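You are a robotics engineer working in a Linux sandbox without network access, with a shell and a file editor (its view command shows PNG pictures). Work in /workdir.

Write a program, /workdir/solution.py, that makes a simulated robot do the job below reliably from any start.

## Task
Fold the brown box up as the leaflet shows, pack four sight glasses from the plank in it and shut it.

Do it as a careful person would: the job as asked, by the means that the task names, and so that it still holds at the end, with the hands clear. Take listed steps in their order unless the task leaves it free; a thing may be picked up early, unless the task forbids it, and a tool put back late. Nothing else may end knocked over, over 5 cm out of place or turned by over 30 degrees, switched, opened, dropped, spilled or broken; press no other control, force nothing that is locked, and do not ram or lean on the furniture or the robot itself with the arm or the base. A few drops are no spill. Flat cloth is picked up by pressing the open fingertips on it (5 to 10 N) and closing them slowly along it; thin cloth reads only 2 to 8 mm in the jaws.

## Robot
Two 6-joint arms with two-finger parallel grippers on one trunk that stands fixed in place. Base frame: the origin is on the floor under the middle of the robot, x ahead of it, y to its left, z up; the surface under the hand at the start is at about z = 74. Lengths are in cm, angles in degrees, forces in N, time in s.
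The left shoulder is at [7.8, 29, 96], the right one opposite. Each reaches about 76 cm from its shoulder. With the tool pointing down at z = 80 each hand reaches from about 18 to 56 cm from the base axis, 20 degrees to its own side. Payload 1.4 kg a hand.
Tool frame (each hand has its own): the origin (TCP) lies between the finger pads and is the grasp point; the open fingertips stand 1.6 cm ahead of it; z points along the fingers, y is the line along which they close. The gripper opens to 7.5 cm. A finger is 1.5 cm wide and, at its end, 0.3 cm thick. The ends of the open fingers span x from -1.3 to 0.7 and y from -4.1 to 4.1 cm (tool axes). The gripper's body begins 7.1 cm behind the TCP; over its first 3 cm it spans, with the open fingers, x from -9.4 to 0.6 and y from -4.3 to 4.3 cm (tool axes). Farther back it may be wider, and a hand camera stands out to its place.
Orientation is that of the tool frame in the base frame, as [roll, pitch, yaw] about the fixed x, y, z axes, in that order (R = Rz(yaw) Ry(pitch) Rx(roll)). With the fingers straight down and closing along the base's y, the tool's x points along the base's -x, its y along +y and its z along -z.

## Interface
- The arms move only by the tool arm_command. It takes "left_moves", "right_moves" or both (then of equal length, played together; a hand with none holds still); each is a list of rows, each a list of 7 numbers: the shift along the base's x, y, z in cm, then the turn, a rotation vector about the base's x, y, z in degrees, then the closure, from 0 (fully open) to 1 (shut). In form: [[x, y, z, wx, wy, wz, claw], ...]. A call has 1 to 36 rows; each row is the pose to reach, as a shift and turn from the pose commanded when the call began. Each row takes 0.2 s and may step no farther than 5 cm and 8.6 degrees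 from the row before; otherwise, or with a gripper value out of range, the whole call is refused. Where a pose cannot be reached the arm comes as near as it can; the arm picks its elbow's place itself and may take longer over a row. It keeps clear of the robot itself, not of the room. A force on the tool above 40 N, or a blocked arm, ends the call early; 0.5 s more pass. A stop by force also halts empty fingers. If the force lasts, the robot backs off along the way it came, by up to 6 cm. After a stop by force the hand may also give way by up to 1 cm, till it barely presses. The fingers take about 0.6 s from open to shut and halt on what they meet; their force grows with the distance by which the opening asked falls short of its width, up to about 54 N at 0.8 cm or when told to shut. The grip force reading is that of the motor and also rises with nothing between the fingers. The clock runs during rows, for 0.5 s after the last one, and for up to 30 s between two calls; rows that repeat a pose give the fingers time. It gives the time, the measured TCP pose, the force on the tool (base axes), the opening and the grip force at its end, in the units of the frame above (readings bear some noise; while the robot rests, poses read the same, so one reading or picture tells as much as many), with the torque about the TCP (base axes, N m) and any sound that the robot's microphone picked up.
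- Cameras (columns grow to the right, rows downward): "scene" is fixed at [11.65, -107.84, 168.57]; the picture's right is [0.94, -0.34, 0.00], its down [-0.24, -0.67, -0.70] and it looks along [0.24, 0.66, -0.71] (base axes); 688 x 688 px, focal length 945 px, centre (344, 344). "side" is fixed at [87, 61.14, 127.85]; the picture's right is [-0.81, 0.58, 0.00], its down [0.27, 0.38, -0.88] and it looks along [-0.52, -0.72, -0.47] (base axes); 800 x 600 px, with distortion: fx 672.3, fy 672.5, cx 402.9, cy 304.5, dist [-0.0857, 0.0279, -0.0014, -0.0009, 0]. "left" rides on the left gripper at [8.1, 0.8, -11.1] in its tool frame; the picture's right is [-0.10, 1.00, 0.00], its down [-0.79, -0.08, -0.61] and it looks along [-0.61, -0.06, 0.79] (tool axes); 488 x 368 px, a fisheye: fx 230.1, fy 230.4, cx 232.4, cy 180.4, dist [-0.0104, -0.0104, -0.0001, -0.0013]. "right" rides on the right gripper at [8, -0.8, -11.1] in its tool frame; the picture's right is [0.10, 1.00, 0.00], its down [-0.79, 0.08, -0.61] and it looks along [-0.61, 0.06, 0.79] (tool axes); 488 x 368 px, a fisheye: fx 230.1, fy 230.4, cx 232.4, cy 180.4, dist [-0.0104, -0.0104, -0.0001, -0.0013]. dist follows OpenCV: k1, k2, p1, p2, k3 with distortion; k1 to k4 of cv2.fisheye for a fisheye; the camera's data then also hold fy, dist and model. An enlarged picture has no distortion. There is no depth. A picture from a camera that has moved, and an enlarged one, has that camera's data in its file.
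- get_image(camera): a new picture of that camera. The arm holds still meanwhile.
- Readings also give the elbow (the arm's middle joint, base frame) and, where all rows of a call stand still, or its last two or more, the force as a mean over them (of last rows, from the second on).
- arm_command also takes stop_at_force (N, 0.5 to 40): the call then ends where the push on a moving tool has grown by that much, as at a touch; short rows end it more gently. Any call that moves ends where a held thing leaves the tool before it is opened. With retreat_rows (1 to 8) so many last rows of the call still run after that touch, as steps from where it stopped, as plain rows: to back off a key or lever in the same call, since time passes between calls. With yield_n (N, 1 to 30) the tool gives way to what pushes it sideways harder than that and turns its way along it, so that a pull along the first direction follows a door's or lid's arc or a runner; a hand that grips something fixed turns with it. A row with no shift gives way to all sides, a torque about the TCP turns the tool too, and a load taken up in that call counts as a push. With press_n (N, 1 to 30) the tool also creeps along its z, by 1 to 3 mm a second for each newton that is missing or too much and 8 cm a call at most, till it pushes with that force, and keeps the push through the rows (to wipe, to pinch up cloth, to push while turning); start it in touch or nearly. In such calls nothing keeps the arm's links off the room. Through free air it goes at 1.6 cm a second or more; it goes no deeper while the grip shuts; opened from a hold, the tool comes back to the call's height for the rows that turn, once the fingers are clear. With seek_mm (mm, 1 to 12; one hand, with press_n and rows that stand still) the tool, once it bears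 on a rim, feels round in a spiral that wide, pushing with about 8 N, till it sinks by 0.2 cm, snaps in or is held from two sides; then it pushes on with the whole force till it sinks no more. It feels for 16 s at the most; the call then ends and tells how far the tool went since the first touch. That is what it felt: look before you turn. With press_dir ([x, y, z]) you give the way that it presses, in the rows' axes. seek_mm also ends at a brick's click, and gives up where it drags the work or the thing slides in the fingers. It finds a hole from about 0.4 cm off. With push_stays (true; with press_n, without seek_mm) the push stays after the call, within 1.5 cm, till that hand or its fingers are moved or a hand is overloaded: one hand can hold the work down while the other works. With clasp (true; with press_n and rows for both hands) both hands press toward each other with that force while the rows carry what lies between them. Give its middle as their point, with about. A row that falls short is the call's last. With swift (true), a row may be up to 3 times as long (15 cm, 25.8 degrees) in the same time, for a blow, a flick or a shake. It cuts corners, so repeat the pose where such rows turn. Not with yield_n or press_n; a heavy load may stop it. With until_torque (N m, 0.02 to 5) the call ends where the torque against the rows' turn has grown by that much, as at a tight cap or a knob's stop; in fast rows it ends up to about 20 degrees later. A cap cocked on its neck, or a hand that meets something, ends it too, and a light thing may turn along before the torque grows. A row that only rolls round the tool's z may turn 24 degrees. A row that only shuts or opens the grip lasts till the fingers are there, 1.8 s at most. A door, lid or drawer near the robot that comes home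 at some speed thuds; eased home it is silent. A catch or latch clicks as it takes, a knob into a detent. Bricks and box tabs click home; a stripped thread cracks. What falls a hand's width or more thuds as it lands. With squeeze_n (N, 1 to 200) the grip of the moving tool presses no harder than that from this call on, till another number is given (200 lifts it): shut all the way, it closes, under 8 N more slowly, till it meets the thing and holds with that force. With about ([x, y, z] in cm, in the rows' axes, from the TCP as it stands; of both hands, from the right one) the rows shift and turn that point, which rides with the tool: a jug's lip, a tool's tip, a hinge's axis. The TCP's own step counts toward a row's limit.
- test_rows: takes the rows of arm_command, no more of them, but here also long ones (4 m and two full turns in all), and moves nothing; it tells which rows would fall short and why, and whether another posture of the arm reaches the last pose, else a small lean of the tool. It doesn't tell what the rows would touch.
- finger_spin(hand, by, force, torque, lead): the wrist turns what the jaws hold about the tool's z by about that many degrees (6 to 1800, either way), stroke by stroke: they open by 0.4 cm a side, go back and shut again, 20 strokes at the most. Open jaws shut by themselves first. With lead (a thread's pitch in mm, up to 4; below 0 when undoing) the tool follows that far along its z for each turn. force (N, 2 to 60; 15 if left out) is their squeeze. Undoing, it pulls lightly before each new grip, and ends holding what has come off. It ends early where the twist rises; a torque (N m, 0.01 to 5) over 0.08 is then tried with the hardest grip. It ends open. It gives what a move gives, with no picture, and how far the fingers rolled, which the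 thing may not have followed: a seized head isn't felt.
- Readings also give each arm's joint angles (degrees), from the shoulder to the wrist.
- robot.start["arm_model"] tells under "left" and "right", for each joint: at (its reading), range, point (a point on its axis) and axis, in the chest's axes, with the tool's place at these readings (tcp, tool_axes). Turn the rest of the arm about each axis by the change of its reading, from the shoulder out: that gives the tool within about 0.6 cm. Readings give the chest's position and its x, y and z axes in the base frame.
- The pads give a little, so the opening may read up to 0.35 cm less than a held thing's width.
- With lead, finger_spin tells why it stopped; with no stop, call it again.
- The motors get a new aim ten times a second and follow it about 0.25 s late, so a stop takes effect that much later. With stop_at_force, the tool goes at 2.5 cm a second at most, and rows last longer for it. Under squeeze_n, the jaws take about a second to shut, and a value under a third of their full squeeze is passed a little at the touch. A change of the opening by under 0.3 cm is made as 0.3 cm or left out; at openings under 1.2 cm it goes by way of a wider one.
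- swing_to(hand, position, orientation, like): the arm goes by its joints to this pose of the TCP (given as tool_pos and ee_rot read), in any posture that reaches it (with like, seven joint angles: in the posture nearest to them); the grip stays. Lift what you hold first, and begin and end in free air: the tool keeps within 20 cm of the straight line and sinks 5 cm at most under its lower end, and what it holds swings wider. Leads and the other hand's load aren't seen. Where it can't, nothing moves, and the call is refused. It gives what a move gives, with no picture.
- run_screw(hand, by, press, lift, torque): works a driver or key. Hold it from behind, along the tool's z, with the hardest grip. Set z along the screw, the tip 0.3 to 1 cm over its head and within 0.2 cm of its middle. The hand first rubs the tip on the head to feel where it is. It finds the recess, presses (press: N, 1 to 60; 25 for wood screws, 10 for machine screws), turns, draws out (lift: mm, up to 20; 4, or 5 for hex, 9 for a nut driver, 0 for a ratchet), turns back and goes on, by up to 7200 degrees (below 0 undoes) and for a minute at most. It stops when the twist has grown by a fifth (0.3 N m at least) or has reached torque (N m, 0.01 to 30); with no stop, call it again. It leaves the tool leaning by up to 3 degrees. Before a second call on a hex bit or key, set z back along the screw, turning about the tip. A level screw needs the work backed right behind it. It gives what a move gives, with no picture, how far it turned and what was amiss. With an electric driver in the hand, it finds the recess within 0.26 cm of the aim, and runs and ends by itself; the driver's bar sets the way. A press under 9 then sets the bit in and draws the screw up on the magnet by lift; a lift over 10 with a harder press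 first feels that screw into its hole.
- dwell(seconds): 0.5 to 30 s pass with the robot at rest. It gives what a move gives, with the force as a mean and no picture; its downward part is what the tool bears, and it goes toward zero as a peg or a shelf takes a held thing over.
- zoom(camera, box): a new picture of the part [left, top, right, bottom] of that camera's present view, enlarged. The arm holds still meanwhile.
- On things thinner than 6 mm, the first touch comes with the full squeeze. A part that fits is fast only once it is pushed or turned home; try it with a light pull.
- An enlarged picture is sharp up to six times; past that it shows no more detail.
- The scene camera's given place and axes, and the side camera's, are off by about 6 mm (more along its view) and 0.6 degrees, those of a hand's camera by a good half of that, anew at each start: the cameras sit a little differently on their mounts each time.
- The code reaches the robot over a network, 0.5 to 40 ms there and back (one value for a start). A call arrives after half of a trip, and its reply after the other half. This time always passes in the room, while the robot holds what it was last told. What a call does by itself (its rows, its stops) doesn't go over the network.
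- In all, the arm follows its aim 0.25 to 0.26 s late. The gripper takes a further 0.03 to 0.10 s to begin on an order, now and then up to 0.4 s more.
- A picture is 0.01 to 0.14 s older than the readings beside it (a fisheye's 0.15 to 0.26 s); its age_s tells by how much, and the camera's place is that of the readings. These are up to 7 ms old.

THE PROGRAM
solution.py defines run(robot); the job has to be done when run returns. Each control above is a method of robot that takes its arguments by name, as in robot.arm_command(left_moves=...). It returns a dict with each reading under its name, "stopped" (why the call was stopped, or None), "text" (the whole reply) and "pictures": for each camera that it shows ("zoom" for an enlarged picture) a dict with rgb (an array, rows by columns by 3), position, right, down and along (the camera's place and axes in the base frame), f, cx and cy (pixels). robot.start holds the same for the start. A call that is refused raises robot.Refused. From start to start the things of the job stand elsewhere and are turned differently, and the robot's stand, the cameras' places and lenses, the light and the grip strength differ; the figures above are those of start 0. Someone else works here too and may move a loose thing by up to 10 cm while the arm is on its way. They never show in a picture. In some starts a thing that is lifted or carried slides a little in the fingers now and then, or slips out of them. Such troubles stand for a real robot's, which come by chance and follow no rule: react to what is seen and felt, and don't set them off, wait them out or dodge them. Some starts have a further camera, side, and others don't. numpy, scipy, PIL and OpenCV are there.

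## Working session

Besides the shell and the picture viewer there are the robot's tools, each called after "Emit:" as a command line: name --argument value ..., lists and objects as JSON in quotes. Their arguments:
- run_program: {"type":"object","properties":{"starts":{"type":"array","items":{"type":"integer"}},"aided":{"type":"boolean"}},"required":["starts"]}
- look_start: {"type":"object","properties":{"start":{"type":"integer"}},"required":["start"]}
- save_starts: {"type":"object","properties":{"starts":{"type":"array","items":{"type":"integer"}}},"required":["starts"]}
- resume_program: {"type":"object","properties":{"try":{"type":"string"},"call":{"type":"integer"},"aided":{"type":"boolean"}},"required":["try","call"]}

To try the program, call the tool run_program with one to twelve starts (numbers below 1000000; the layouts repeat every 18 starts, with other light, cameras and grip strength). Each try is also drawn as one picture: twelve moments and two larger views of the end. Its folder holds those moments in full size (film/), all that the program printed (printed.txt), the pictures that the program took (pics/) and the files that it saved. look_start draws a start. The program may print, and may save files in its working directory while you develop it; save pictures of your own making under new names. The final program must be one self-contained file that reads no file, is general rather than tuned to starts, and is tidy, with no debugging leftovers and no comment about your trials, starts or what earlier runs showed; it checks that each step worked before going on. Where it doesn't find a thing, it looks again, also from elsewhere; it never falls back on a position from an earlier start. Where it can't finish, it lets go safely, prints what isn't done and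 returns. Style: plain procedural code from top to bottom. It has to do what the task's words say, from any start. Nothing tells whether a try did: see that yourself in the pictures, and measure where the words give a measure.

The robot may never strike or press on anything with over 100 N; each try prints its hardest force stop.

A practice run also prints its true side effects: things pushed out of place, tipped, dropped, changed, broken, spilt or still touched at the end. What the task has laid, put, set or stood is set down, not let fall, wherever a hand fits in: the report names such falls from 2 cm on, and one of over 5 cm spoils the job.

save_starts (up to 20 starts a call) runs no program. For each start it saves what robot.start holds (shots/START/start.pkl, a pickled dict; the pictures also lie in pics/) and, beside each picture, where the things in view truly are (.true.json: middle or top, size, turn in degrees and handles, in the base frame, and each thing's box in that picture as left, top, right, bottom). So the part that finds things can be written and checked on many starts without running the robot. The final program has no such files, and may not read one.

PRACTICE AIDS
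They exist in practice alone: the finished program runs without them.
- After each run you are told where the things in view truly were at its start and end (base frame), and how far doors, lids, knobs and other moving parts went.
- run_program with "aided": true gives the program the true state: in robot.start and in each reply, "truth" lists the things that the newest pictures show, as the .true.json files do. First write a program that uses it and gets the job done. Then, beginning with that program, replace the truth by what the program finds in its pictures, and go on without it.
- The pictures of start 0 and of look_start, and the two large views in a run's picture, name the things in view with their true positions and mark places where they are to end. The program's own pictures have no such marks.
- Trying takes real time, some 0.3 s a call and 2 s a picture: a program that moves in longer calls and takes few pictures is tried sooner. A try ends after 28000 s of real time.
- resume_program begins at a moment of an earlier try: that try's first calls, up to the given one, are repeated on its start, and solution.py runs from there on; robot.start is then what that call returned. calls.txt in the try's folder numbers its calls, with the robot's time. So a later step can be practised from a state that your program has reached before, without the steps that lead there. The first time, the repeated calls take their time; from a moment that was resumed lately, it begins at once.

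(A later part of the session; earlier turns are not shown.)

Emit:
run_program --starts '[100,108,110,112,113,115,117,119,121,122,123,125]'

```text
start 100: the program ran to its end; ended at 1166 s after 825 calls; force stops 0; side effects: none; picture: runs/108_start100/film.png
truly, at the start (base frame, cm): brown box middle [43.9, -19.7, 74.1], turned -171.0 degrees; sight glass middle [30.7, 4.9, 75.8], turned 1.0 degrees; brown box inside top [43.9, -19.9, 74.3], turned -171.0 degrees; sight glass middle [46.7, 5.2, 75.8], turned 81.0 degrees; sight glass middle [38.7, 5.1, 75.8], turned 41.0 degrees; sight glass middle [54.7, 5.3, 75.8], turned 121.0 degrees; brown box right side middle [33.7, -21.4, 74.1], turned to 0.0 degrees (shut 90.0, open 0.0); plank middle [42.7, 5.1, 74.4], turned -89.0 degrees; brown box right front ear middle [32.0, -10.5, 74.1], turned to -0.0 degrees (shut 90.0, open 0.0); brown box right back ear middle [35.4, -32.0, 74.1], turned to 0.0 degrees (shut 90.0, open 0.0); brown box front wall middle [42.2, -9.0, 74.1], turned to -0.0 degrees (shut 90.0, open 0.0); brown box back wall middle [45.6, -30.4, 74.1], turned to -0.0 degrees (shut 90.0, open 0.0); brown box wall top middle [41.8, -6.6, 74.1], turned to -0.0 degrees (shut 90.0, open 0.0); brown box inner wall middle [41.4, -4.2, 74.1], turned to 0.0 degrees (shut 90.0, open 0.0); brown box left side middle [54.1, -18.1, 74.1], turned to 0.0 degrees (shut 90.0, open 0.0); brown box right lid wing middle [38.0, -42.4, 74.1], turned to 0.0 degrees (shut 90.0, open 0.0)
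truly, at the end (base frame, cm): brown box middle [38.7, -11.7, 74.1], turned 169.0 degrees; sight glass middle [41.8, -15.7, 75.3], turned 2.0 degrees; brown box inside top [38.7, -11.9, 74.3], turned 169.0 degrees; sight glass middle [35.0, -14.9, 75.3], turned -11.0 degrees; sight glass middle [42.8, -9.7, 75.3], turned 23.0 degrees; sight glass middle [36.6, -8.4, 75.3], turned 84.0 degrees; brown box back wall middle [37.1, -20.3, 76.3], turned to 87.2 degrees (shut 90.0, open 0.0); brown box right back ear middle [31.6, -18.9, 76.3], turned to 89.3 degrees (shut 90.0, open 0.0); brown box left back ear middle [42.8, -21.0, 76.3], turned to 89.3 degrees (shut 90.0, open 0.0); plank middle [42.7, 5.1, 74.4], turned -89.0 degrees; brown box lid middle [38.6, -12.4, 78.1], turned to 95.1 degrees (shut 90.0, open 0.0); brown box wall top middle [40.3, -3.5, 78.5], turned to 88.3 degrees (shut 90.0, open 0.0); brown box right front ear middle [34.9, -2.5, 76.3], turned to 89.5 degrees (shut 90.0, open 0.0); brown box front wall middle [40.4, -3.2, 76.3], turned to 89.3 degrees (shut 90.0, open 0.0); brown box inner wall middle [40.2, -3.9, 76.4], turned to 90.8 degrees (shut 90.0, open 0.0); brown box right lid wing middle [31.3, -10.8, 76.5], turned to 96.2 degrees (shut 90.0, open 0.0)
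truly, parts that move: brown box right side turns from 90 (shut) to 0 (open) degrees: 0 at the start, 0 to 138.2 on the way, 89.6 at the end; brown box right front ear turns from 90 (shut) to 0 (open) degrees: -0 at the start, -4.4 to 167.8 on the way, 89.5 at the end; brown box right back ear turns from 90 (shut) to 0 (open) degrees: 0 at the start, -3.8 to 167.1 on the way, 89.3 at the end; brown box front wall turns from 90 (shut) to 0 (open) degrees: -0 at the start, -0.1 to 90.9 on the way, 89.3 at the end; brown box back wall turns from 90 (shut) to 0 (open) degrees: -0 at the start, -5.1 to 90.6 on the way, 87.2 at the end; brown box wall top turns from 90 (shut) to 0 (open) degrees: -0 at the start, -0.1 to 98.4 on the way, 88.3 at the end; brown box inner wall turns from 90 (shut) to 0 (open) degrees: 0 at the start, 0 to 110.9 on the way, 90.8 at the end; brown box left side turns from 90 (shut) to 0 (open) degrees: 0 at the start, 0 to 145.5 on the way, 89.6 at the end
The box is folded, packed and shut.

start 108: the program ran to its end; ended at 1384 s after 1026 calls; force stops 0; side effects: none; picture: runs/108_start108/film.png
truly, at the start (base frame, cm): brown box middle [38.5, -18.0, 74.1], turned 163.0 degrees; sight glass middle [34.0, 21.6, 75.8], turned 170.0 degrees; brown box inside top [38.5, -18.2, 74.3], turned 163.0 degrees; sight glass middle [34.0, 13.6, 75.8], turned 130.0 degrees; sight glass middle [33.9, 29.6, 75.8], turned -150.0 degrees; sight glass middle [34.0, 5.6, 75.8], turned 90.0 degrees; plank middle [34.0, 17.6, 74.4], turned 0.0 degrees; brown box right front ear middle [32.0, -4.4, 74.1], turned to -0.0 degrees (shut 90.0, open 0.0); brown box right side middle [28.7, -14.9, 74.1], turned to 0.0 degrees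 (shut 90.0, open 0.0); brown box front wall middle [41.8, -7.7, 74.1], turned to -0.0 degrees (shut 90.0, open 0.0); brown box wall top middle [42.5, -5.3, 74.1], turned to -0.0 degrees (shut 90.0, open 0.0); brown box inner wall middle [43.3, -3.0, 74.1], turned to 0.0 degrees (shut 90.0, open 0.0); brown box right back ear middle [25.5, -25.2, 74.1], turned to 0.0 degrees (shut 90.0, open 0.0); brown box back wall middle [35.3, -28.3, 74.1], turned to -0.0 degrees (shut 90.0, open 0.0); brown box left front ear middle [51.7, -10.6, 74.1], turned to -0.0 degrees (shut 90.0, open 0.0); brown box left side middle [48.4, -21.1, 74.1], turned to 0.0 degrees (shut 90.0, open 0.0)
truly, at the end (base frame, cm): brown box middle [38.8, -11.8, 74.1], turned 171.0 degrees; sight glass middle [42.2, -16.0, 75.3], turned 142.0 degrees; brown box inside top [38.8, -11.9, 74.3], turned 171.0 degrees; sight glass middle [35.3, -14.9, 75.3], turned 69.0 degrees; sight glass middle [42.8, -9.3, 75.3], turned 42.0 degrees; sight glass middle [36.6, -8.3, 75.3], turned 157.0 degrees; plank middle [33.9, 17.7, 74.4], turned 0.0 degrees; brown box right back ear middle [31.8, -19.1, 76.3], turned to 89.4 degrees (shut 90.0, open 0.0); brown box back wall middle [37.4, -20.4, 76.3], turned to 87.3 degrees (shut 90.0, open 0.0); brown box left back ear middle [43.1, -20.9, 76.3], turned to 89.3 degrees (shut 90.0, open 0.0); brown box lid middle [38.7, -12.5, 78.1], turned to 95.1 degrees (shut 90.0, open 0.0); brown box wall top middle [40.1, -3.5, 78.5], turned to 88.5 degrees (shut 90.0, open 0.0); brown box right front ear middle [34.7, -2.7, 76.3], turned to 89.5 degrees (shut 90.0, open 0.0); brown box right lid wing middle [31.2, -11.1, 76.5], turned to 94.6 degrees (shut 90.0,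 open 0.0); brown box right side middle [30.7, -10.5, 76.3], turned to 89.6 degrees (shut 90.0, open 0.0); brown box front wall middle [40.2, -3.2, 76.3], turned to 89.3 degrees (shut 90.0, open 0.0)
truly, parts that move: brown box right front ear turns from 90 (shut) to 0 (open) degrees: -0 at the start, -1.2 to 159.7 on the way, 89.5 at the end; brown box right side turns from 90 (shut) to 0 (open) degrees: 0 at the start, 0 to 134.7 on the way, 89.6 at the end; brown box front wall turns from 90 (shut) to 0 (open) degrees: -0 at the start, -0.3 to 91.1 on the way, 89.3 at the end; brown box wall top turns from 90 (shut) to 0 (open) degrees: -0 at the start, -0.1 to 98.2 on the way, 88.5 at the end; brown box inner wall turns from 90 (shut) to 0 (open) degrees: 0 at the start, 0 to 110.7 on the way, 90.6 at the end; brown box right back ear turns from 90 (shut) to 0 (open) degrees: 0 at the start, -0.5 to 168.2 on the way, 89.4 at the end; brown box back wall turns from 90 (shut) to 0 (open) degrees: -0 at the start, -4.7 to 90.6 on the way, 87.3 at the end; brown box left front ear turns from 90 (shut) to 0 (open) degrees: -0 at the start, -7.4 to 172 on the way, 89.5 at the end
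The box is folded, packed and shut.

start 110: the program ran to its end; ended at 1386 s after 1012 calls; force stops 2, the hardest at 40 N; side effects: none; picture: runs/108_start110/film.png
truly, at the start (base frame, cm): brown box middle [44.3, -15.9, 74.1], turned -171.0 degrees; sight glass middle [32.2, 11.9, 75.8], turned -4.0 degrees; brown box inside top [44.3, -16.1, 74.3], turned -171.0 degrees; sight glass middle [48.2, 10.9, 75.8], turned 76.0 degrees; sight glass middle [40.2, 11.4, 75.8], turned 36.0 degrees; sight glass middle [56.2, 10.3, 75.8], turned 116.0 degrees; plank middle [44.2, 11.1, 74.4], turned -94.0 degrees; brown box right side middle [34.1, -17.6, 74.1], turned to 0.0 degrees (shut 90.0, open 0.0); brown box inner wall middle [41.7, -0.4, 74.1], turned to 0.0 degrees (shut 90.0, open 0.0); brown box right front ear middle [32.3, -6.7, 74.1], turned to -0.0 degrees (shut 90.0, open 0.0); brown box wall top middle [42.1, -2.8, 74.1], turned to -0.0 degrees (shut 90.0, open 0.0); brown box front wall middle [42.5, -5.2, 74.1], turned to -0.0 degrees (shut 90.0, open 0.0); brown box right back ear middle [35.8, -28.2, 74.1], turned to 0.0 degrees (shut 90.0, open 0.0); brown box left front ear middle [52.7, -3.4, 74.1], turned to -0.0 degrees (shut 90.0, open 0.0); brown box back wall middle [46.0, -26.6, 74.1], turned to -0.0 degrees (shut 90.0, open 0.0); duster middle [64.8, 21.9, 76.0], its own corners [[53.0, 22.4, 74.1], [65.1, 27.8, 74.1], [76.0, 13.9, 76.5], [72.8, 23.3, 75.8]], 21% lying open
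truly, at the end (base frame, cm): brown box middle [37.6, -11.0, 74.1], turned 169.0 degrees; sight glass middle [40.7, -15.4, 75.3], turned -23.0 degrees; brown box inside top [37.6, -11.2, 74.3], turned 169.0 degrees; sight glass middle [34.2, -14.5, 75.3], turned 25.0 degrees; sight glass middle [41.8, -9.2, 75.3], turned 12.0 degrees; sight glass middle [35.4, -7.3, 75.3], turned 75.0 degrees; brown box back wall middle [35.9, -19.6, 76.3], turned to 87.3 degrees (shut 90.0, open 0.0); brown box right back ear middle [30.4, -18.1, 76.3], turned to 89.6 degrees (shut 90.0, open 0.0); plank middle [44.2, 11.1, 74.4], turned -94.0 degrees; brown box left back ear middle [41.6, -20.3, 76.3], turned to 89.6 degrees (shut 90.0, open 0.0); brown box lid middle [37.5, -11.7, 78.1], turned to 95.1 degrees (shut 90.0, open 0.0); brown box wall top middle [39.3, -2.8, 78.5], turned to 78.3 degrees (shut 90.0, open 0.0); brown box right front ear middle [33.9, -1.8, 76.3], turned to 89.6 degrees (shut 90.0, open 0.0); brown box front wall middle [39.3, -2.5, 76.3], turned to 89.5 degrees (shut 90.0, open 0.0); brown box right lid wing middle [30.1, -10.0, 76.5], turned to 94.4 degrees (shut 90.0, open 0.0); brown box inner wall middle [39.2, -3.2, 76.5], turned to 100.5 degrees (shut 90.0, open 0.0)
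truly, parts that move: brown box right side turns from 90 (shut) to 0 (open) degrees: 0 at the start, 0 to 137.9 on the way, 89.6 at the end; brown box inner wall turns from 90 (shut) to 0 (open) degrees: 0 at the start, -0.1 to 112.6 on the way, 100.5 at the end; brown box right front ear turns from 90 (shut) to 0 (open) degrees: -0 at the start, -6.4 to 166.9 on the way, 89.6 at the end; brown box wall top turns from 90 (shut) to 0 (open) degrees: -0 at the start, -0.1 to 86.6 on the way, 78.3 at the end; brown box front wall turns from 90 (shut) to 0 (open) degrees: -0 at the start, -0.4 to 91.4 on the way, 89.5 at the end; brown box right back ear turns from 90 (shut) to 0 (open) degrees: 0 at the start, -6.1 to 167 on the way, 89.6 at the end; brown box left front ear turns from 90 (shut) to 0 (open) degrees: -0 at the start, -24.5 to 170.7 on the way, 89.6 at the end; brown box back wall turns from 90 (shut) to 0 (open) degrees: -0 at the start, -3.1 to 90.6 on the way, 87.3 at the end
The box is folded, packed and shut.

start 112: the program ran to its end; ended at 1784 s after 1301 calls; force stops 1, the hardest at 40 N; side effects: none; picture: runs/108_start112/film.png
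truly, at the start (base frame, cm): brown box middle [43.4, -29.4, 74.1], turned -161.0 degrees; sight glass middle [48.7, -0.7, 75.8], turned 79.0 degrees; brown box inside top [43.4, -29.6, 74.3], turned -161.0 degrees; sight glass middle [32.7, -0.4, 75.8], turned -1.0 degrees; sight glass middle [40.7, -0.6, 75.8], turned 39.0 degrees; sight glass middle [56.7, -0.9, 75.8], turned 119.0 degrees; brown box right front ear middle [30.0, -22.4, 74.1], turned to -0.0 degrees (shut 90.0, open 0.0); brown box front wall middle [39.8, -19.2, 74.1], turned to -0.0 degrees (shut 90.0, open 0.0); brown box wall top middle [39.0, -16.8, 74.1], turned to -0.0 degrees (shut 90.0, open 0.0); brown box right side middle [33.6, -32.8, 74.1], turned to 0.0 degrees (shut 90.0, open 0.0); brown box inner wall middle [38.2, -14.5, 74.1], turned to 0.0 degrees (shut 90.0, open 0.0); brown box left front ear middle [49.4, -15.6, 74.1], turned to -0.0 degrees (shut 90.0, open 0.0); brown box right back ear middle [37.2, -42.9, 74.1], turned to 0.0 degrees (shut 90.0, open 0.0); brown box left side middle [53.1, -26.0, 74.1], turned to 0.0 degrees (shut 90.0, open 0.0); brown box back wall middle [46.9, -39.6, 74.1], turned to -0.0 degrees (shut 90.0, open 0.0); plank middle [44.7, -0.6, 74.4], turned -91.0 degrees
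truly, at the end (base frame, cm): brown box middle [37.0, -16.8, 74.1], turned 171.0 degrees; sight glass middle [40.2, -21.3, 75.3], turned -17.0 degrees; brown box inside top [37.0, -17.0, 74.3], turned 171.0 degrees; sight glass middle [33.8, -20.0, 75.3], turned 27.0 degrees; sight glass middle [41.1, -14.1, 75.3], turned 32.0 degrees; sight glass middle [34.6, -13.4, 75.3], turned 52.0 degrees; brown box right back ear middle [30.1, -24.2, 76.3], turned to 89.7 degrees (shut 90.0, open 0.0); brown box back wall middle [35.7, -25.5, 76.3], turned to 87.3 degrees (shut 90.0, open 0.0); brown box left back ear middle [41.4, -25.9, 76.3], turned to 89.6 degrees (shut 90.0, open 0.0); brown box lid middle [36.9, -17.5, 78.1], turned to 95.0 degrees (shut 90.0, open 0.0); brown box right lid wing middle [29.5, -16.2, 76.5], turned to 94.4 degrees (shut 90.0, open 0.0); brown box wall top middle [38.3, -8.6, 78.6], turned to 73.5 degrees (shut 90.0, open 0.0); plank middle [44.7, -0.2, 74.4], turned -93.0 degrees; brown box right side middle [29.0, -15.6, 76.3], turned to 89.5 degrees (shut 90.0, open 0.0); brown box right front ear middle [32.9, -7.8, 76.3], turned to 89.6 degrees (shut 90.0, open 0.0); brown box front wall middle [38.4, -8.3, 76.3], turned to 89.6 degrees (shut 90.0, open 0.0)
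truly, parts that move: brown box right front ear turns from 90 (shut) to 0 (open) degrees: -0 at the start, -5.2 to 167.4 on the way, 89.6 at the end; brown box front wall turns from 90 (shut) to 0 (open) degrees: -0 at the start, -0.7 to 91.1 on the way, 89.6 at the end; brown box wall top turns from 90 (shut) to 0 (open) degrees: -0 at the start, -0.2 to 81.3 on the way, 73.5 at the end; brown box right side turns from 90 (shut) to 0 (open) degrees: 0 at the start, 0 to 138 on the way, 89.5 at the end; brown box inner wall turns from 90 (shut) to 0 (open) degrees: 0 at the start, 0 to 123.5 on the way, 105.1 at the end; brown box left front ear turns from 90 (shut) to 0 (open) degrees: -0 at the start, -3.5 to 167.9 on the way, 89.6 at the end; brown box right back ear turns from 90 (shut) to 0 (open) degrees: 0 at the start, -5.7 to 158.8 on the way, 89.7 at the end; brown box left side turns from 90 (shut) to 0 (open) degrees: 0 at the start, 0 to 136.8 on the way, 88.5 at the end
Trouble: an ear has not gone in
Trouble: an ear has not gone in
The box is folded, packed and shut.

start 113: the program ran to its end; ended at 1344 s after 951 calls; force stops 1, the hardest at 40 N; side effects: none; picture: runs/108_start113/film.png
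truly, at the start (base frame, cm): brown box middle [34.1, -11.3, 74.1], turned 148.0 degrees; sight glass middle [38.9, 15.9, 75.8], turned 80.0 degrees; brown box inside top [34.1, -11.4, 74.3], turned 148.0 degrees; sight glass middle [22.9, 15.8, 75.8], turned 0.0 degrees; sight glass middle [30.9, 15.9, 75.8], turned 40.0 degrees; sight glass middle [46.9, 16.0, 75.8], turned 120.0 degrees; plank middle [34.9, 15.9, 74.4], turned -90.0 degrees; brown box right side middle [25.4, -5.9, 74.1], turned to 0.0 degrees (shut 90.0, open 0.0); brown box right front ear middle [31.1, 3.5, 74.1], turned to -0.0 degrees (shut 90.0, open 0.0); brown box front wall middle [39.8, -2.1, 74.1], turned to -0.0 degrees (shut 90.0, open 0.0); brown box right back ear middle [19.7, -15.1, 74.1], turned to 0.0 degrees (shut 90.0, open 0.0); brown box wall top middle [41.1, 0.0, 74.1], turned to -0.0 degrees (shut 90.0, open 0.0); brown box back wall middle [28.5, -20.5, 74.1], turned to -0.0 degrees (shut 90.0, open 0.0); brown box inner wall middle [42.4, 2.1, 74.1], turned to 0.0 degrees (shut 90.0, open 0.0); duster middle [54.8, 31.9, 76.0], its own corners [[43.0, 32.4, 74.1], [55.1, 37.8, 74.1], [66.0, 23.9, 76.5], [62.8, 33.3, 75.8]], 21% lying open; brown box left side middle [42.9, -16.7, 74.1], turned to 0.0 degrees (shut 90.0, open 0.0)
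truly, at the end (base frame, cm): brown box middle [37.5, -10.8, 74.1], turned 160.0 degrees; sight glass middle [40.3, -15.0, 75.3], turned 35.0 degrees; brown box inside top [37.4, -10.9, 74.3], turned 160.0 degrees; sight glass middle [33.9, -13.2, 75.3], turned 46.0 degrees; sight glass middle [42.3, -8.8, 75.3], turned 42.0 degrees; sight glass middle [36.3, -7.3, 75.3], turned -132.0 degrees; plank middle [34.9, 15.9, 74.4], turned -90.0 degrees; brown box back wall middle [34.5, -19.0, 76.3], turned to 87.3 degrees (shut 90.0, open 0.0); brown box left back ear middle [40.0, -20.6, 76.3], turned to 89.5 degrees (shut 90.0, open 0.0); brown box right back ear middle [29.2, -16.6, 76.3], turned to 89.4 degrees (shut 90.0, open 0.0); brown box right front ear middle [35.2, -1.0, 76.3], turned to 89.5 degrees (shut 90.0, open 0.0); brown box lid middle [37.2, -11.4, 78.1], turned to 95.0 degrees (shut 90.0, open 0.0); brown box wall top middle [40.4, -2.9, 78.5], turned to 84.0 degrees (shut 90.0, open 0.0); brown box front wall middle [40.5, -2.6, 76.3], turned to 89.3 degrees (shut 90.0, open 0.0); white plug middle [44.6, -41.5, 74.6], turned -90.0 degrees; brown box inner wall middle [40.2, -3.3, 76.4], turned to 95.0 degrees (shut 90.0, open 0.0)
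truly, parts that move: brown box right side turns from 90 (shut) to 0 (open) degrees: 0 at the start, 0 to 136.6 on the way, 89.6 at the end; brown box right front ear turns from 90 (shut) to 0 (open) degrees: -0 at the start, -4.7 to 161.4 on the way, 89.5 at the end; brown box front wall turns from 90 (shut) to 0 (open) degrees: -0 at the start, -0.1 to 91.1 on the way, 89.3 at the end; brown box right back ear turns from 90 (shut) to 0 (open) degrees: 0 at the start, -4.3 to 161.1 on the way, 89.4 at the end; brown box wall top turns from 90 (shut) to 0 (open) degrees: -0 at the start, -0 to 97.7 on the way, 84 at the end; brown box back wall turns from 90 (shut) to 0 (open) degrees: -0 at the start, -4.6 to 90.6 on the way, 87.3 at the end; brown box inner wall turns from 90 (shut) to 0 (open) degrees: 0 at the start, -0.1 to 108.7 on the way, 95 at the end; brown box left side turns from 90 (shut) to 0 (open) degrees: 0 at the start, 0 to 138.9 on the way, 89.6 at the end
Trouble: the box is not to be seen as it should be
The box is folded, packed and shut.

start 115: the program ran to its end; ended at 1412 s after 1052 calls; force stops 1, the hardest at 40 N; side effects: none; picture: runs/108_start115/film.png
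truly, at the start (base frame, cm): brown box middle [33.7, -23.3, 74.1], turned 150.0 degrees; sight glass middle [45.6, 5.4, 75.8], turned 116.0 degrees; brown box inside top [33.6, -23.5, 74.3], turned 150.0 degrees; sight glass middle [29.6, 6.7, 75.8], turned 36.0 degrees; sight glass middle [21.6, 7.3, 75.8], turned -4.0 degrees; sight glass middle [37.6, 6.1, 75.8], turned 76.0 degrees; brown box right side middle [24.7, -18.2, 74.1], turned to 0.0 degrees (shut 90.0, open 0.0); brown box back wall middle [28.3, -32.7, 74.1], turned to -0.0 degrees (shut 90.0, open 0.0); brown box front wall middle [39.1, -13.9, 74.1], turned to -0.0 degrees (shut 90.0, open 0.0); brown box left side middle [42.6, -28.5, 74.1], turned to 0.0 degrees (shut 90.0, open 0.0); brown box right back ear middle [19.4, -27.5, 74.1], turned to 0.0 degrees (shut 90.0, open 0.0); brown box wall top middle [40.3, -11.8, 74.1], turned to -0.0 degrees (shut 90.0, open 0.0); brown box right front ear middle [30.3, -8.6, 74.1], turned to -0.0 degrees (shut 90.0, open 0.0); brown box left back ear middle [37.2, -37.8, 74.1], turned to 0.0 degrees (shut 90.0, open 0.0); brown box inner wall middle [41.6, -9.7, 74.1], turned to 0.0 degrees (shut 90.0, open 0.0); brown box left front ear middle [48.1, -18.9, 74.1], turned to -0.0 degrees (shut 90.0, open 0.0)
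truly, at the end (base frame, cm): brown box middle [37.5, -11.9, 74.1], turned 170.0 degrees; sight glass middle [41.0, -16.2, 75.3], turned 44.0 degrees; brown box inside top [37.5, -12.1, 74.3], turned 170.0 degrees; sight glass middle [34.3, -14.7, 75.3], turned 72.0 degrees; sight glass middle [41.9, -10.0, 75.3], turned 57.0 degrees; sight glass middle [35.4, -8.7, 75.3], turned -115.0 degrees; brown box right back ear middle [30.4, -19.1, 76.3], turned to 89.3 degrees (shut 90.0, open 0.0); plank middle [33.6, 6.4, 74.4], turned -94.0 degrees; brown box back wall middle [36.0, -20.5, 76.3], turned to 87.3 degrees (shut 90.0, open 0.0); brown box left back ear middle [41.7, -21.1, 76.3], turned to 89.3 degrees (shut 90.0, open 0.0); brown box wall top middle [39.0, -3.7, 78.5], turned to 89.0 degrees (shut 90.0, open 0.0); brown box right front ear middle [33.7, -2.7, 76.3], turned to 89.5 degrees (shut 90.0, open 0.0); brown box lid middle [37.4, -12.6, 78.1], turned to 95.1 degrees (shut 90.0, open 0.0); brown box right lid wing middle [30.0, -11.0, 76.5], turned to 94.5 degrees (shut 90.0, open 0.0); brown box front wall middle [39.1, -3.4, 76.3], turned to 89.3 degrees (shut 90.0, open 0.0); brown box right side middle [29.5, -10.4, 76.3], turned to 89.6 degrees (shut 90.0, open 0.0)
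truly, parts that move: brown box right side turns from 90 (shut) to 0 (open) degrees: 0 at the start, 0 to 138.3 on the way, 89.6 at the end; brown box back wall turns from 90 (shut) to 0 (open) degrees: -0 at the start, -4 to 90.6 on the way, 87.3 at the end; brown box front wall turns from 90 (shut) to 0 (open) degrees: -0 at the start, -0 to 90.9 on the way, 89.3 at the end; brown box left side turns from 90 (shut) to 0 (open) degrees: 0 at the start, 0 to 138.6 on the way, 89.6 at the end; brown box right back ear turns from 90 (shut) to 0 (open) degrees: 0 at the start, -5.6 to 167.7 on the way, 89.3 at the end; brown box wall top turns from 90 (shut) to 0 (open) degrees: -0 at the start, -0.2 to 98.1 on the way, 89 at the end; brown box right front ear turns from 90 (shut) to 0 (open) degrees: -0 at the start, -5.5 to 159.3 on the way, 89.5 at the end; brown box left back ear turns from 90 (shut) to 0 (open) degrees: 0 at the start, -9 to 161.4 on the way, 89.3 at the end
The box is folded, packed and shut.

start 117: the program ran to its end; ended at 1234 s after 866 calls; force stops 0; side effects: none; picture: runs/108_start117/film.png
truly, at the start (base frame, cm): brown box middle [41.7, -21.9, 74.1], turned 148.0 degrees; sight glass middle [36.9, 3.8, 75.8], turned 38.0 degrees; brown box inside top [41.6, -22.0, 74.3], turned 148.0 degrees; sight glass middle [28.9, 4.0, 75.8], turned -2.0 degrees; sight glass middle [52.8, 3.3, 75.8], turned 118.0 degrees; sight glass middle [44.8, 3.6, 75.8], turned 78.0 degrees; brown box right side middle [32.9, -16.4, 74.1], turned to 0.0 degrees (shut 90.0, open 0.0); brown box right back ear middle [27.3, -25.6, 74.1], turned to 0.0 degrees (shut 90.0, open 0.0); brown box right front ear middle [38.8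, -7.1, 74.1], turned to -0.0 degrees (shut 90.0, open 0.0); brown box back wall middle [35.9, -31.1, 74.1], turned to -0.0 degrees (shut 90.0, open 0.0); brown box front wall middle [47.4, -12.7, 74.1], turned to -0.0 degrees (shut 90.0, open 0.0); brown box right lid wing middle [22.4, -35.1, 74.1], turned to 0.0 degrees (shut 90.0, open 0.0); brown box wall top middle [48.7, -10.6, 74.1], turned to 0.0 degrees (shut 90.0, open 0.0); brown box inner wall middle [50.0, -8.5, 74.1], turned to 0.0 degrees (shut 90.0, open 0.0); plank middle [40.8, 3.7, 74.4], turned -92.0 degrees; brown box lid middle [30.5, -39.8, 74.1], turned to 0.0 degrees (shut 90.0, open 0.0)
truly, at the end (base frame, cm): brown box middle [37.1, -10.8, 74.1], turned 171.0 degrees; sight glass middle [40.4, -14.6, 75.3], turned 12.0 degrees; brown box inside top [37.0, -10.9, 74.3], turned 171.0 degrees; sight glass middle [34.0, -13.8, 75.3], turned 58.0 degrees; sight glass middle [41.1, -8.1, 75.3], turned 23.0 degrees; sight glass middle [35.0, -7.5, 75.3], turned 84.0 degrees; brown box right back ear middle [30.1, -18.1, 76.3], turned to 89.4 degrees (shut 90.0, open 0.0); brown box back wall middle [35.7, -19.4, 76.3], turned to 87.3 degrees (shut 90.0, open 0.0); brown box left back ear middle [41.4, -19.9, 76.3], turned to 89.4 degrees (shut 90.0, open 0.0); plank middle [40.8, 3.7, 74.4], turned -92.0 degrees; brown box wall top middle [38.4, -2.5, 78.5], turned to 89.0 degrees (shut 90.0, open 0.0); brown box lid middle [37.0, -11.5, 78.1], turned to 95.0 degrees (shut 90.0, open 0.0); brown box right front ear middle [33.0, -1.7, 76.3], turned to 89.5 degrees (shut 90.0, open 0.0); brown box right lid wing middle [29.5, -10.1, 76.5], turned to 93.6 degrees (shut 90.0, open 0.0); brown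 box front wall middle [38.4, -2.2, 76.3], turned to 89.3 degrees (shut 90.0, open 0.0); brown box right side middle [29.0, -9.5, 76.3], turned to 89.6 degrees (shut 90.0, open 0.0)
truly, parts that move: brown box right side turns from 90 (shut) to 0 (open) degrees: 0 at the start, 0 to 141.5 on the way, 89.6 at the end; brown box right back ear turns from 90 (shut) to 0 (open) degrees: 0 at the start, -16 to 167.2 on the way, 89.4 at the end; brown box right front ear turns from 90 (shut) to 0 (open) degrees: -0 at the start, -14.9 to 166.1 on the way, 89.5 at the end; brown box back wall turns from 90 (shut) to 0 (open) degrees: -0 at the start, -1.9 to 90.6 on the way, 87.3 at the end; brown box front wall turns from 90 (shut) to 0 (open) degrees: -0 at the start, -0 to 90.7 on the way, 89.3 at the end; brown box right lid wing turns from 90 (shut) to 0 (open) degrees: 0 at the start, 0 to 170.5 on the way, 93.6 at the end; brown box wall top turns from 90 (shut) to 0 (open) degrees: 0 at the start, -0.1 to 98.3 on the way, 89 at the end; brown box inner wall turns from 90 (shut) to 0 (open) degrees: 0 at the start, 0 to 110.4 on the way, 90.1 at the end
The box is folded, packed and shut.

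start 119: the program ran to its end; ended at 1253 s after 894 calls; force stops 2, the hardest at 40 N; side effects: none; picture: runs/108_start119/film.png
truly, at the start (base frame, cm): brown box middle [35.3, -22.6, 74.1], turned -173.0 degrees; sight glass middle [43.1, 5.1, 75.8], turned 74.0 degrees; brown box inside top [35.3, -22.7, 74.3], turned -173.0 degrees; sight glass middle [51.0, 4.2, 75.8], turned 114.0 degrees; sight glass middle [27.2, 6.8, 75.8], turned -6.0 degrees; sight glass middle [35.1, 5.9, 75.8], turned 34.0 degrees; brown box right side middle [25.0, -23.8, 74.1], turned to 0.0 degrees (shut 90.0, open 0.0); plank middle [39.1, 5.5, 74.4], turned -96.0 degrees; brown box front wall middle [34.0, -11.8, 74.1], turned to -0.0 degrees (shut 90.0, open 0.0); brown box wall top middle [33.7, -9.3, 74.1], turned to -0.0 degrees (shut 90.0, open 0.0); brown box left side middle [45.5, -21.4, 74.1], turned to 0.0 degrees (shut 90.0, open 0.0); brown box back wall middle [36.5, -33.3, 74.1], turned to -0.0 degrees (shut 90.0, open 0.0); brown box right front ear middle [23.8, -12.8, 74.1], turned to -0.0 degrees (shut 90.0, open 0.0); brown box inner wall middle [33.4, -6.9, 74.1], turned to 0.0 degrees (shut 90.0, open 0.0); brown box right back ear middle [26.3, -34.4, 74.1], turned to 0.0 degrees (shut 90.0, open 0.0); brown box left front ear middle [44.2, -10.4, 74.1], turned to -0.0 degrees (shut 90.0, open 0.0)
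truly, at the end (base frame, cm): brown box middle [37.5, -10.6, 74.1], turned 170.0 degrees; sight glass middle [40.7, -14.5, 75.3], turned 17.0 degrees; brown box inside top [37.4, -10.7, 74.3], turned 170.0 degrees; sight glass middle [34.1, -13.5, 75.3], turned -16.0 degrees; sight glass middle [41.8, -8.1, 75.3], turned 19.0 degrees; sight glass middle [35.8, -7.2, 75.3], turned 80.0 degrees; brown box back wall middle [36.0, -19.2, 76.3], turned to 87.4 degrees (shut 90.0, open 0.0); brown box right back ear middle [30.4, -17.8, 76.3], turned to 89.3 degrees (shut 90.0, open 0.0); brown box left back ear middle [41.7, -19.7, 76.3], turned to 89.5 degrees (shut 90.0, open 0.0); plank middle [39.1, 5.5, 74.4], turned -96.0 degrees; brown box lid middle [37.3, -11.2, 78.1], turned to 94.9 degrees (shut 90.0, open 0.0); brown box wall top middle [38.8, -2.3, 78.5], turned to 87.1 degrees (shut 90.0, open 0.0); brown box right front ear middle [33.5, -1.4, 76.3], turned to 89.5 degrees (shut 90.0, open 0.0); brown box front wall middle [38.9, -2.0, 76.3], turned to 89.3 degrees (shut 90.0, open 0.0); brown box inner wall middle [38.8, -2.7, 76.4], turned to 91.9 degrees (shut 90.0, open 0.0); brown box right lid wing middle [30.0, -9.8, 76.5], turned to 96.7 degrees (shut 90.0, open 0.0)
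truly, parts that move: brown box right side turns from 90 (shut) to 0 (open) degrees: 0 at the start, 0 to 146.7 on the way, 89.5 at the end; brown box front wall turns from 90 (shut) to 0 (open) degrees: -0 at the start, -0.1 to 90.7 on the way, 89.3 at the end; brown box wall top turns from 90 (shut) to 0 (open) degrees: -0 at the start, -0.1 to 98.1 on the way, 87.1 at the end; brown box left side turns from 90 (shut) to 0 (open) degrees: 0 at the start, 0 to 137.4 on the way, 89.5 at the end; brown box back wall turns from 90 (shut) to 0 (open) degrees: -0 at the start, -0.6 to 90.6 on the way, 87.4 at the end; brown box right front ear turns from 90 (shut) to 0 (open) degrees: -0 at the start, -28.2 to 167.1 on the way, 89.5 at the end; brown box inner wall turns from 90 (shut) to 0 (open) degrees: 0 at the start, -0.1 to 108.9 on the way, 91.9 at the end; brown box right back ear turns from 90 (shut) to 0 (open) degrees: 0 at the start, -28.1 to 166.5 on the way, 89.3 at the end
The box is folded, packed and shut.

start 121: the program ran to its end; ended at 1403 s after 1035 calls; force stops 1, the hardest at 40 N; side effects: none; picture: runs/108_start121/film.png
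truly, at the start (base frame, cm): brown box middle [46.6, -21.6, 74.1], turned 161.0 degrees; sight glass middle [60.7, 2.9, 75.8], turned 115.0 degrees; brown box inside top [46.5, -21.8, 74.3], turned 161.0 degrees; sight glass middle [36.8, 5.1, 75.8], turned -5.0 degrees; sight glass middle [44.7, 4.4, 75.8], turned 35.0 degrees; sight glass middle [52.7, 3.6, 75.8], turned 75.0 degrees; brown box right back ear middle [33.4, -28.5, 74.1], turned to 0.0 degrees (shut 90.0, open 0.0); brown box right side middle [36.8, -18.3, 74.1], turned to 0.0 degrees (shut 90.0, open 0.0); brown box back wall middle [43.1, -31.9, 74.1], turned to -0.0 degrees (shut 90.0, open 0.0); brown box right lid wing middle [30.8, -38.9, 74.1], turned to 0.0 degrees (shut 90.0, open 0.0); brown box right front ear middle [40.3, -7.9, 74.1], turned to -0.0 degrees (shut 90.0, open 0.0); brown box lid middle [39.8, -41.6, 74.1], turned to 0.0 degrees (shut 90.0, open 0.0); brown box front wall middle [50.0, -11.4, 74.1], turned to -0.0 degrees (shut 90.0, open 0.0); brown box wall top middle [50.8, -9.0, 74.1], turned to 0.0 degrees (shut 90.0, open 0.0); brown box left back ear middle [52.9, -35.1, 74.1], turned to 0.0 degrees (shut 90.0, open 0.0); brown box left side middle [56.3, -24.9, 74.1], turned to 0.0 degrees (shut 90.0, open 0.0)
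truly, at the end (base frame, cm): brown box middle [40.1, -11.5, 74.1], turned 170.0 degrees; sight glass middle [43.2, -15.8, 75.3], turned -20.0 degrees; brown box inside top [40.0, -11.6, 74.3], turned 170.0 degrees; sight glass middle [36.7, -14.5, 75.3], turned 41.0 degrees; sight glass middle [44.1, -9.5, 75.3], turned 17.0 degrees; sight glass middle [37.8, -8.7, 75.3], turned 39.0 degrees; brown box right back ear middle [33.0, -18.7, 76.3], turned to 89.3 degrees (shut 90.0, open 0.0); brown box back wall middle [38.6, -20.1, 76.3], turned to 87.3 degrees (shut 90.0, open 0.0); brown box left back ear middle [44.3, -20.7, 76.3], turned to 89.3 degrees (shut 90.0, open 0.0); brown box wall top middle [41.5, -3.2, 78.5], turned to 79.6 degrees (shut 90.0, open 0.0); brown box right front ear middle [36.1, -2.3, 76.3], turned to 89.5 degrees (shut 90.0, open 0.0); brown box lid middle [40.0, -12.2, 78.1], turned to 95.0 degrees (shut 90.0, open 0.0); plank middle [48.7, 4.0, 74.4], turned -95.0 degrees; brown box right lid wing middle [32.5, -10.7, 76.5], turned to 93.8 degrees (shut 90.0, open 0.0); brown box front wall middle [41.5, -2.9, 76.3], turned to 89.4 degrees (shut 90.0, open 0.0); brown box inner wall middle [41.4, -3.6, 76.5], turned to 99.2 degrees (shut 90.0, open 0.0)
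truly, parts that move: brown box right back ear turns from 90 (shut) to 0 (open) degrees: 0 at the start, -2.3 to 168 on the way, 89.3 at the end; brown box right side turns from 90 (shut) to 0 (open) degrees: 0 at the start, 0 to 136.7 on the way, 89.5 at the end; brown box back wall turns from 90 (shut) to 0 (open) degrees: -0 at the start, -1.6 to 90.6 on the way, 87.3 at the end; brown box right lid wing turns from 90 (shut) to 0 (open) degrees: 0 at the start, 0 to 170.3 on the way, 93.8 at the end; brown box right front ear turns from 90 (shut) to 0 (open) degrees: -0 at the start, -3 to 165.9 on the way, 89.5 at the end; brown box lid turns from 90 (shut) to 0 (open) degrees: 0 at the start, -2.4 to 95 on the way, 95 at the end; brown box front wall turns from 90 (shut) to 0 (open) degrees: -0 at the start, -0.1 to 91 on the way, 89.4 at the end; brown box wall top turns from 90 (shut) to 0 (open) degrees: 0 at the start, -0.1 to 85 on the way, 79.6 at the end
The box is folded, packed and shut.

start 122: the program ran to its end; ended at 1226 s after 887 calls; force stops 0; side effects: none; picture: runs/108_start122/film.png
truly, at the start (base frame, cm): brown box middle [40.3, -11.6, 74.1], turned 175.0 degrees; sight glass middle [45.5, 14.7, 75.8], turned 121.0 degrees; brown box inside top [40.3, -11.8, 74.3], turned 175.0 degrees; sight glass middle [21.5, 14.1, 75.8], turned 1.0 degrees; sight glass middle [29.5, 14.3, 75.8], turned 41.0 degrees; sight glass middle [37.5, 14.5, 75.8], turned 81.0 degrees; brown box right side middle [30.0, -10.7, 74.1], turned to 0.0 degrees (shut 90.0, open 0.0); brown box right back ear middle [29.1, -21.4, 74.1], turned to 0.0 degrees (shut 90.0, open 0.0); brown box right front ear middle [31.1, 0.3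, 74.1], turned to -0.0 degrees (shut 90.0, open 0.0); brown box back wall middle [39.3, -22.4, 74.1], turned to -0.0 degrees (shut 90.0, open 0.0); brown box front wall middle [41.3, -0.8, 74.1], turned to -0.0 degrees (shut 90.0, open 0.0); plank middle [33.5, 14.4, 74.4], turned -89.0 degrees; brown box wall top middle [41.5, 1.6, 74.1], turned to -0.0 degrees (shut 90.0, open 0.0); brown box inner wall middle [41.7, 4.1, 74.1], turned to 0.0 degrees (shut 90.0, open 0.0); brown box left side middle [50.6, -12.6, 74.1], turned to 0.0 degrees (shut 90.0, open 0.0); brown box right lid wing middle [29.1, -32.1, 74.1], turned to 0.0 degrees (shut 90.0, open 0.0)
truly, at the end (base frame, cm): brown box middle [37.3, -11.2, 74.1], turned 170.0 degrees; sight glass middle [40.3, -15.3, 75.3], turned 50.0 degrees; brown box inside top [37.3, -11.4, 74.3], turned 170.0 degrees; sight glass middle [33.6, -14.4, 75.3], turned 8.0 degrees; sight glass middle [41.4, -9.6, 75.3], turned 44.0 degrees; sight glass middle [35.6, -7.8, 75.3], turned -18.0 degrees; plank middle [33.5, 14.4, 74.4], turned -89.0 degrees; brown box right back ear middle [30.3, -18.5, 76.3], turned to 89.4 degrees (shut 90.0, open 0.0); brown box back wall middle [35.8, -19.9, 76.3], turned to 87.3 degrees (shut 90.0, open 0.0); brown box left back ear middle [41.5, -20.4, 76.3], turned to 89.4 degrees (shut 90.0, open 0.0); brown box wall top middle [38.7, -3.0, 78.5], turned to 86.6 degrees (shut 90.0, open 0.0); brown box lid middle [37.2, -11.9, 78.1], turned to 95.0 degrees (shut 90.0, open 0.0); brown box right front ear middle [33.3, -2.1, 76.3], turned to 89.5 degrees (shut 90.0, open 0.0); brown box right lid wing middle [29.7, -10.4, 76.5], turned to 94.1 degrees (shut 90.0, open 0.0); brown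 box front wall middle [38.7, -2.7, 76.3], turned to 89.3 degrees (shut 90.0, open 0.0); brown box right side middle [29.2, -9.9, 76.3], turned to 89.6 degrees (shut 90.0, open 0.0)
truly, parts that move: brown box right side turns from 90 (shut) to 0 (open) degrees: 0 at the start, -0.1 to 143.7 on the way, 89.6 at the end; brown box right back ear turns from 90 (shut) to 0 (open) degrees: 0 at the start, -21.7 to 166 on the way, 89.4 at the end; brown box right front ear turns from 90 (shut) to 0 (open) degrees: -0 at the start, -21.5 to 166.4 on the way, 89.5 at the end; brown box back wall turns from 90 (shut) to 0 (open) degrees: -0 at the start, -3.4 to 90.6 on the way, 87.3 at the end; brown box front wall turns from 90 (shut) to 0 (open) degrees: -0 at the start, -0.3 to 90.9 on the way, 89.3 at the end; brown box wall top turns from 90 (shut) to 0 (open) degrees: -0 at the start, -0.1 to 97.5 on the way, 86.6 at the end; brown box inner wall turns from 90 (shut) to 0 (open) degrees: 0 at the start, 0 to 111.3 on the way, 92.4 at the end; brown box left side turns from 90 (shut) to 0 (open) degrees: 0 at the start, 0 to 144.3 on the way, 89.6 at the end
The box is folded, packed and shut.

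start 123: the program ran to its end; ended at 1237 s after 864 calls; force stops 1, the hardest at 40 N; side effects: none; picture: runs/108_start123/film.png
truly, at the start (base frame, cm): brown box middle [43.7, -16.9, 74.1], turned -174.0 degrees; sight glass middle [48.5, 8.7, 75.8], turned 80.0 degrees; brown box inside top [43.7, -17.1, 74.3], turned -174.0 degrees; sight glass middle [32.5, 8.7, 75.8], turned 0.0 degrees; sight glass middle [56.5, 8.7, 75.8], turned 120.0 degrees; sight glass middle [40.5, 8.7, 75.8], turned 40.0 degrees; brown box right side middle [33.4, -18.0, 74.1], turned to 0.0 degrees (shut 90.0, open 0.0); brown box right front ear middle [32.3, -7.0, 74.1], turned to -0.0 degrees (shut 90.0, open 0.0); brown box right back ear middle [34.5, -28.7, 74.1], turned to 0.0 degrees (shut 90.0, open 0.0); brown box front wall middle [42.6, -6.2, 74.1], turned to -0.0 degrees (shut 90.0, open 0.0); brown box wall top middle [42.3, -3.7, 74.1], turned to -0.0 degrees (shut 90.0, open 0.0); brown box inner wall middle [42.1, -1.3, 74.1], turned to 0.0 degrees (shut 90.0, open 0.0); brown box back wall middle [44.8, -27.7, 74.1], turned to -0.0 degrees (shut 90.0, open 0.0); brown box left side middle [53.9, -15.9, 74.1], turned to 0.0 degrees (shut 90.0, open 0.0); brown box left front ear middle [52.8, -4.9, 74.1], turned to -0.0 degrees (shut 90.0, open 0.0); brown box right lid wing middle [36.5, -39.2, 74.1], turned to 0.0 degrees (shut 90.0, open 0.0)
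truly, at the end (base frame, cm): brown box middle [38.2, -11.4, 74.1], turned 169.0 degrees; sight glass middle [41.3, -15.4, 75.3], turned -14.0 degrees; brown box inside top [38.2, -11.6, 74.3], turned 169.0 degrees; sight glass middle [34.7, -14.3, 75.3], turned 33.0 degrees; sight glass middle [42.5, -9.1, 75.3], turned 18.0 degrees; sight glass middle [35.8, -7.7, 75.3], turned 40.0 degrees; brown box back wall middle [36.5, -20.0, 76.3], turned to 87.3 degrees (shut 90.0, open 0.0); brown box right back ear middle [31.0, -18.5, 76.3], turned to 89.3 degrees (shut 90.0, open 0.0); brown box left back ear middle [42.2, -20.7, 76.3], turned to 89.3 degrees (shut 90.0, open 0.0); plank middle [44.5, 8.7, 74.4], turned -90.0 degrees; brown box lid middle [38.1, -12.1, 78.1], turned to 95.0 degrees (shut 90.0, open 0.0); brown box wall top middle [39.8, -3.2, 78.5], turned to 89.9 degrees (shut 90.0, open 0.0); brown box right front ear middle [34.5, -2.2, 76.3], turned to 89.5 degrees (shut 90.0, open 0.0); brown box front wall middle [39.9, -2.9, 76.3], turned to 89.4 degrees (shut 90.0, open 0.0); brown box right lid wing middle [30.7, -10.5, 76.5], turned to 96.3 degrees (shut 90.0, open 0.0); brown box inner wall middle [39.8, -3.5, 76.3], turned to 90.6 degrees (shut 90.0, open 0.0)
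truly, parts that move: brown box right side turns from 90 (shut) to 0 (open) degrees: 0 at the start, 0 to 143 on the way, 89.5 at the end; brown box right front ear turns from 90 (shut) to 0 (open) degrees: -0 at the start, -19.6 to 166.7 on the way, 89.5 at the end; brown box right back ear turns from 90 (shut) to 0 (open) degrees: 0 at the start, -20 to 167.5 on the way, 89.3 at the end; brown box front wall turns from 90 (shut) to 0 (open) degrees: -0 at the start, -0.1 to 90.7 on the way, 89.4 at the end; brown box wall top turns from 90 (shut) to 0 (open) degrees: -0 at the start, -0.1 to 97.9 on the way, 89.9 at the end; brown box inner wall turns from 90 (shut) to 0 (open) degrees: 0 at the start, -0.1 to 109 on the way, 90.6 at the end; brown box back wall turns from 90 (shut) to 0 (open) degrees: -0 at the start, -3.2 to 90.6 on the way, 87.3 at the end; brown box left side turns from 90 (shut) to 0 (open) degrees: 0 at the start, 0 to 142.6 on the way, 89.5 at the end
The box is folded, packed and shut.

start 125: the program ran to its end; ended at 1257 s after 909 calls; force stops 2, the hardest at 44 N; side effects: none; picture: runs/108_start125/film.png
truly, at the start (base frame, cm): brown box middle [52.5, -17.3, 74.1], turned 178.0 degrees; sight glass middle [52.5, 9.5, 75.8], turned 81.0 degrees; brown box inside top [52.5, -17.5, 74.3], turned 178.0 degrees; sight glass middle [36.5, 9.2, 75.8], turned 1.0 degrees; sight glass middle [60.5, 9.7, 75.8], turned 121.0 degrees; sight glass middle [44.5, 9.4, 75.8], turned 41.0 degrees; brown box right side middle [42.2, -17.0, 74.1], turned to 0.0 degrees (shut 90.0, open 0.0); brown box right front ear middle [42.6, -5.9, 74.1], turned to -0.0 degrees (shut 90.0, open 0.0); brown box right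 back ear middle [41.8, -27.7, 74.1], turned to 0.0 degrees (shut 90.0, open 0.0); brown box front wall middle [52.9, -6.5, 74.1], turned to -0.0 degrees (shut 90.0, open 0.0); brown box wall top middle [52.9, -4.0, 74.1], turned to -0.0 degrees (shut 90.0, open 0.0); brown box inner wall middle [53.0, -1.6, 74.1], turned to 0.0 degrees (shut 90.0, open 0.0); brown box back wall middle [52.1, -28.1, 74.1], turned to -0.0 degrees (shut 90.0, open 0.0); brown box right lid wing middle [42.4, -38.4, 74.1], turned to 0.0 degrees (shut 90.0, open 0.0); plank middle [48.5, 9.5, 74.4], turned -89.0 degrees; brown box left side middle [62.8, -17.7, 74.1], turned to 0.0 degrees (shut 90.0, open 0.0)
truly, at the end (base frame, cm): brown box middle [41.0, -11.6, 74.1], turned 168.0 degrees; sight glass middle [44.0, -15.6, 75.3], turned -18.0 degrees; brown box inside top [41.0, -11.7, 74.3], turned 168.0 degrees; sight glass middle [37.5, -14.4, 75.3], turned 41.0 degrees; sight glass middle [45.0, -10.3, 75.3], turned 17.0 degrees; sight glass middle [38.7, -8.5, 75.3], turned 60.0 degrees; brown box back wall middle [39.1, -20.1, 76.3], turned to 87.3 degrees (shut 90.0, open 0.0); brown box right back ear middle [33.6, -18.5, 76.3], turned to 89.5 degrees (shut 90.0, open 0.0); brown box left back ear middle [44.8, -20.9, 76.3], turned to 89.4 degrees (shut 90.0, open 0.0); plank middle [48.5, 9.5, 74.4], turned -89.0 degrees; brown box lid middle [40.9, -12.3, 78.1], turned to 95.0 degrees (shut 90.0, open 0.0); brown box right front ear middle [37.5, -2.3, 76.3], turned to 89.5 degrees (shut 90.0, open 0.0); brown box wall top middle [42.8, -3.4, 78.5], turned to 86.3 degrees (shut 90.0, open 0.0); brown box front wall middle [42.9, -3.1, 76.3], turned to 89.3 degrees (shut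 90.0, open 0.0); brown box right lid wing middle [33.6, -10.5, 76.5], turned to 97.9 degrees (shut 90.0, open 0.0); brown box inner wall middle [42.7, -3.8, 76.4], turned to 92.7 degrees (shut 90.0, open 0.0)
truly, parts that move: brown box right side turns from 90 (shut) to 0 (open) degrees: 0 at the start, 0 to 137.2 on the way, 89.6 at the end; brown box right front ear turns from 90 (shut) to 0 (open) degrees: -0 at the start, -5.8 to 159.8 on the way, 89.5 at the end; brown box right back ear turns from 90 (shut) to 0 (open) degrees: 0 at the start, -5.8 to 167.7 on the way, 89.5 at the end; brown box front wall turns from 90 (shut) to 0 (open) degrees: -0 at the start, -0.3 to 90.9 on the way, 89.3 at the end; brown box wall top turns from 90 (shut) to 0 (open) degrees: -0 at the start, -0.1 to 97.5 on the way, 86.3 at the end; brown box inner wall turns from 90 (shut) to 0 (open) degrees: 0 at the start, 0 to 108.7 on the way, 92.7 at the end; brown box back wall turns from 90 (shut) to 0 (open) degrees: -0 at the start, -0.2 to 90.6 on the way, 87.3 at the end; brown box right lid wing turns from 90 (shut) to 0 (open) degrees: 0 at the start, 0 to 172 on the way, 97.9 at the end
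The box is folded, packed and shut.
```

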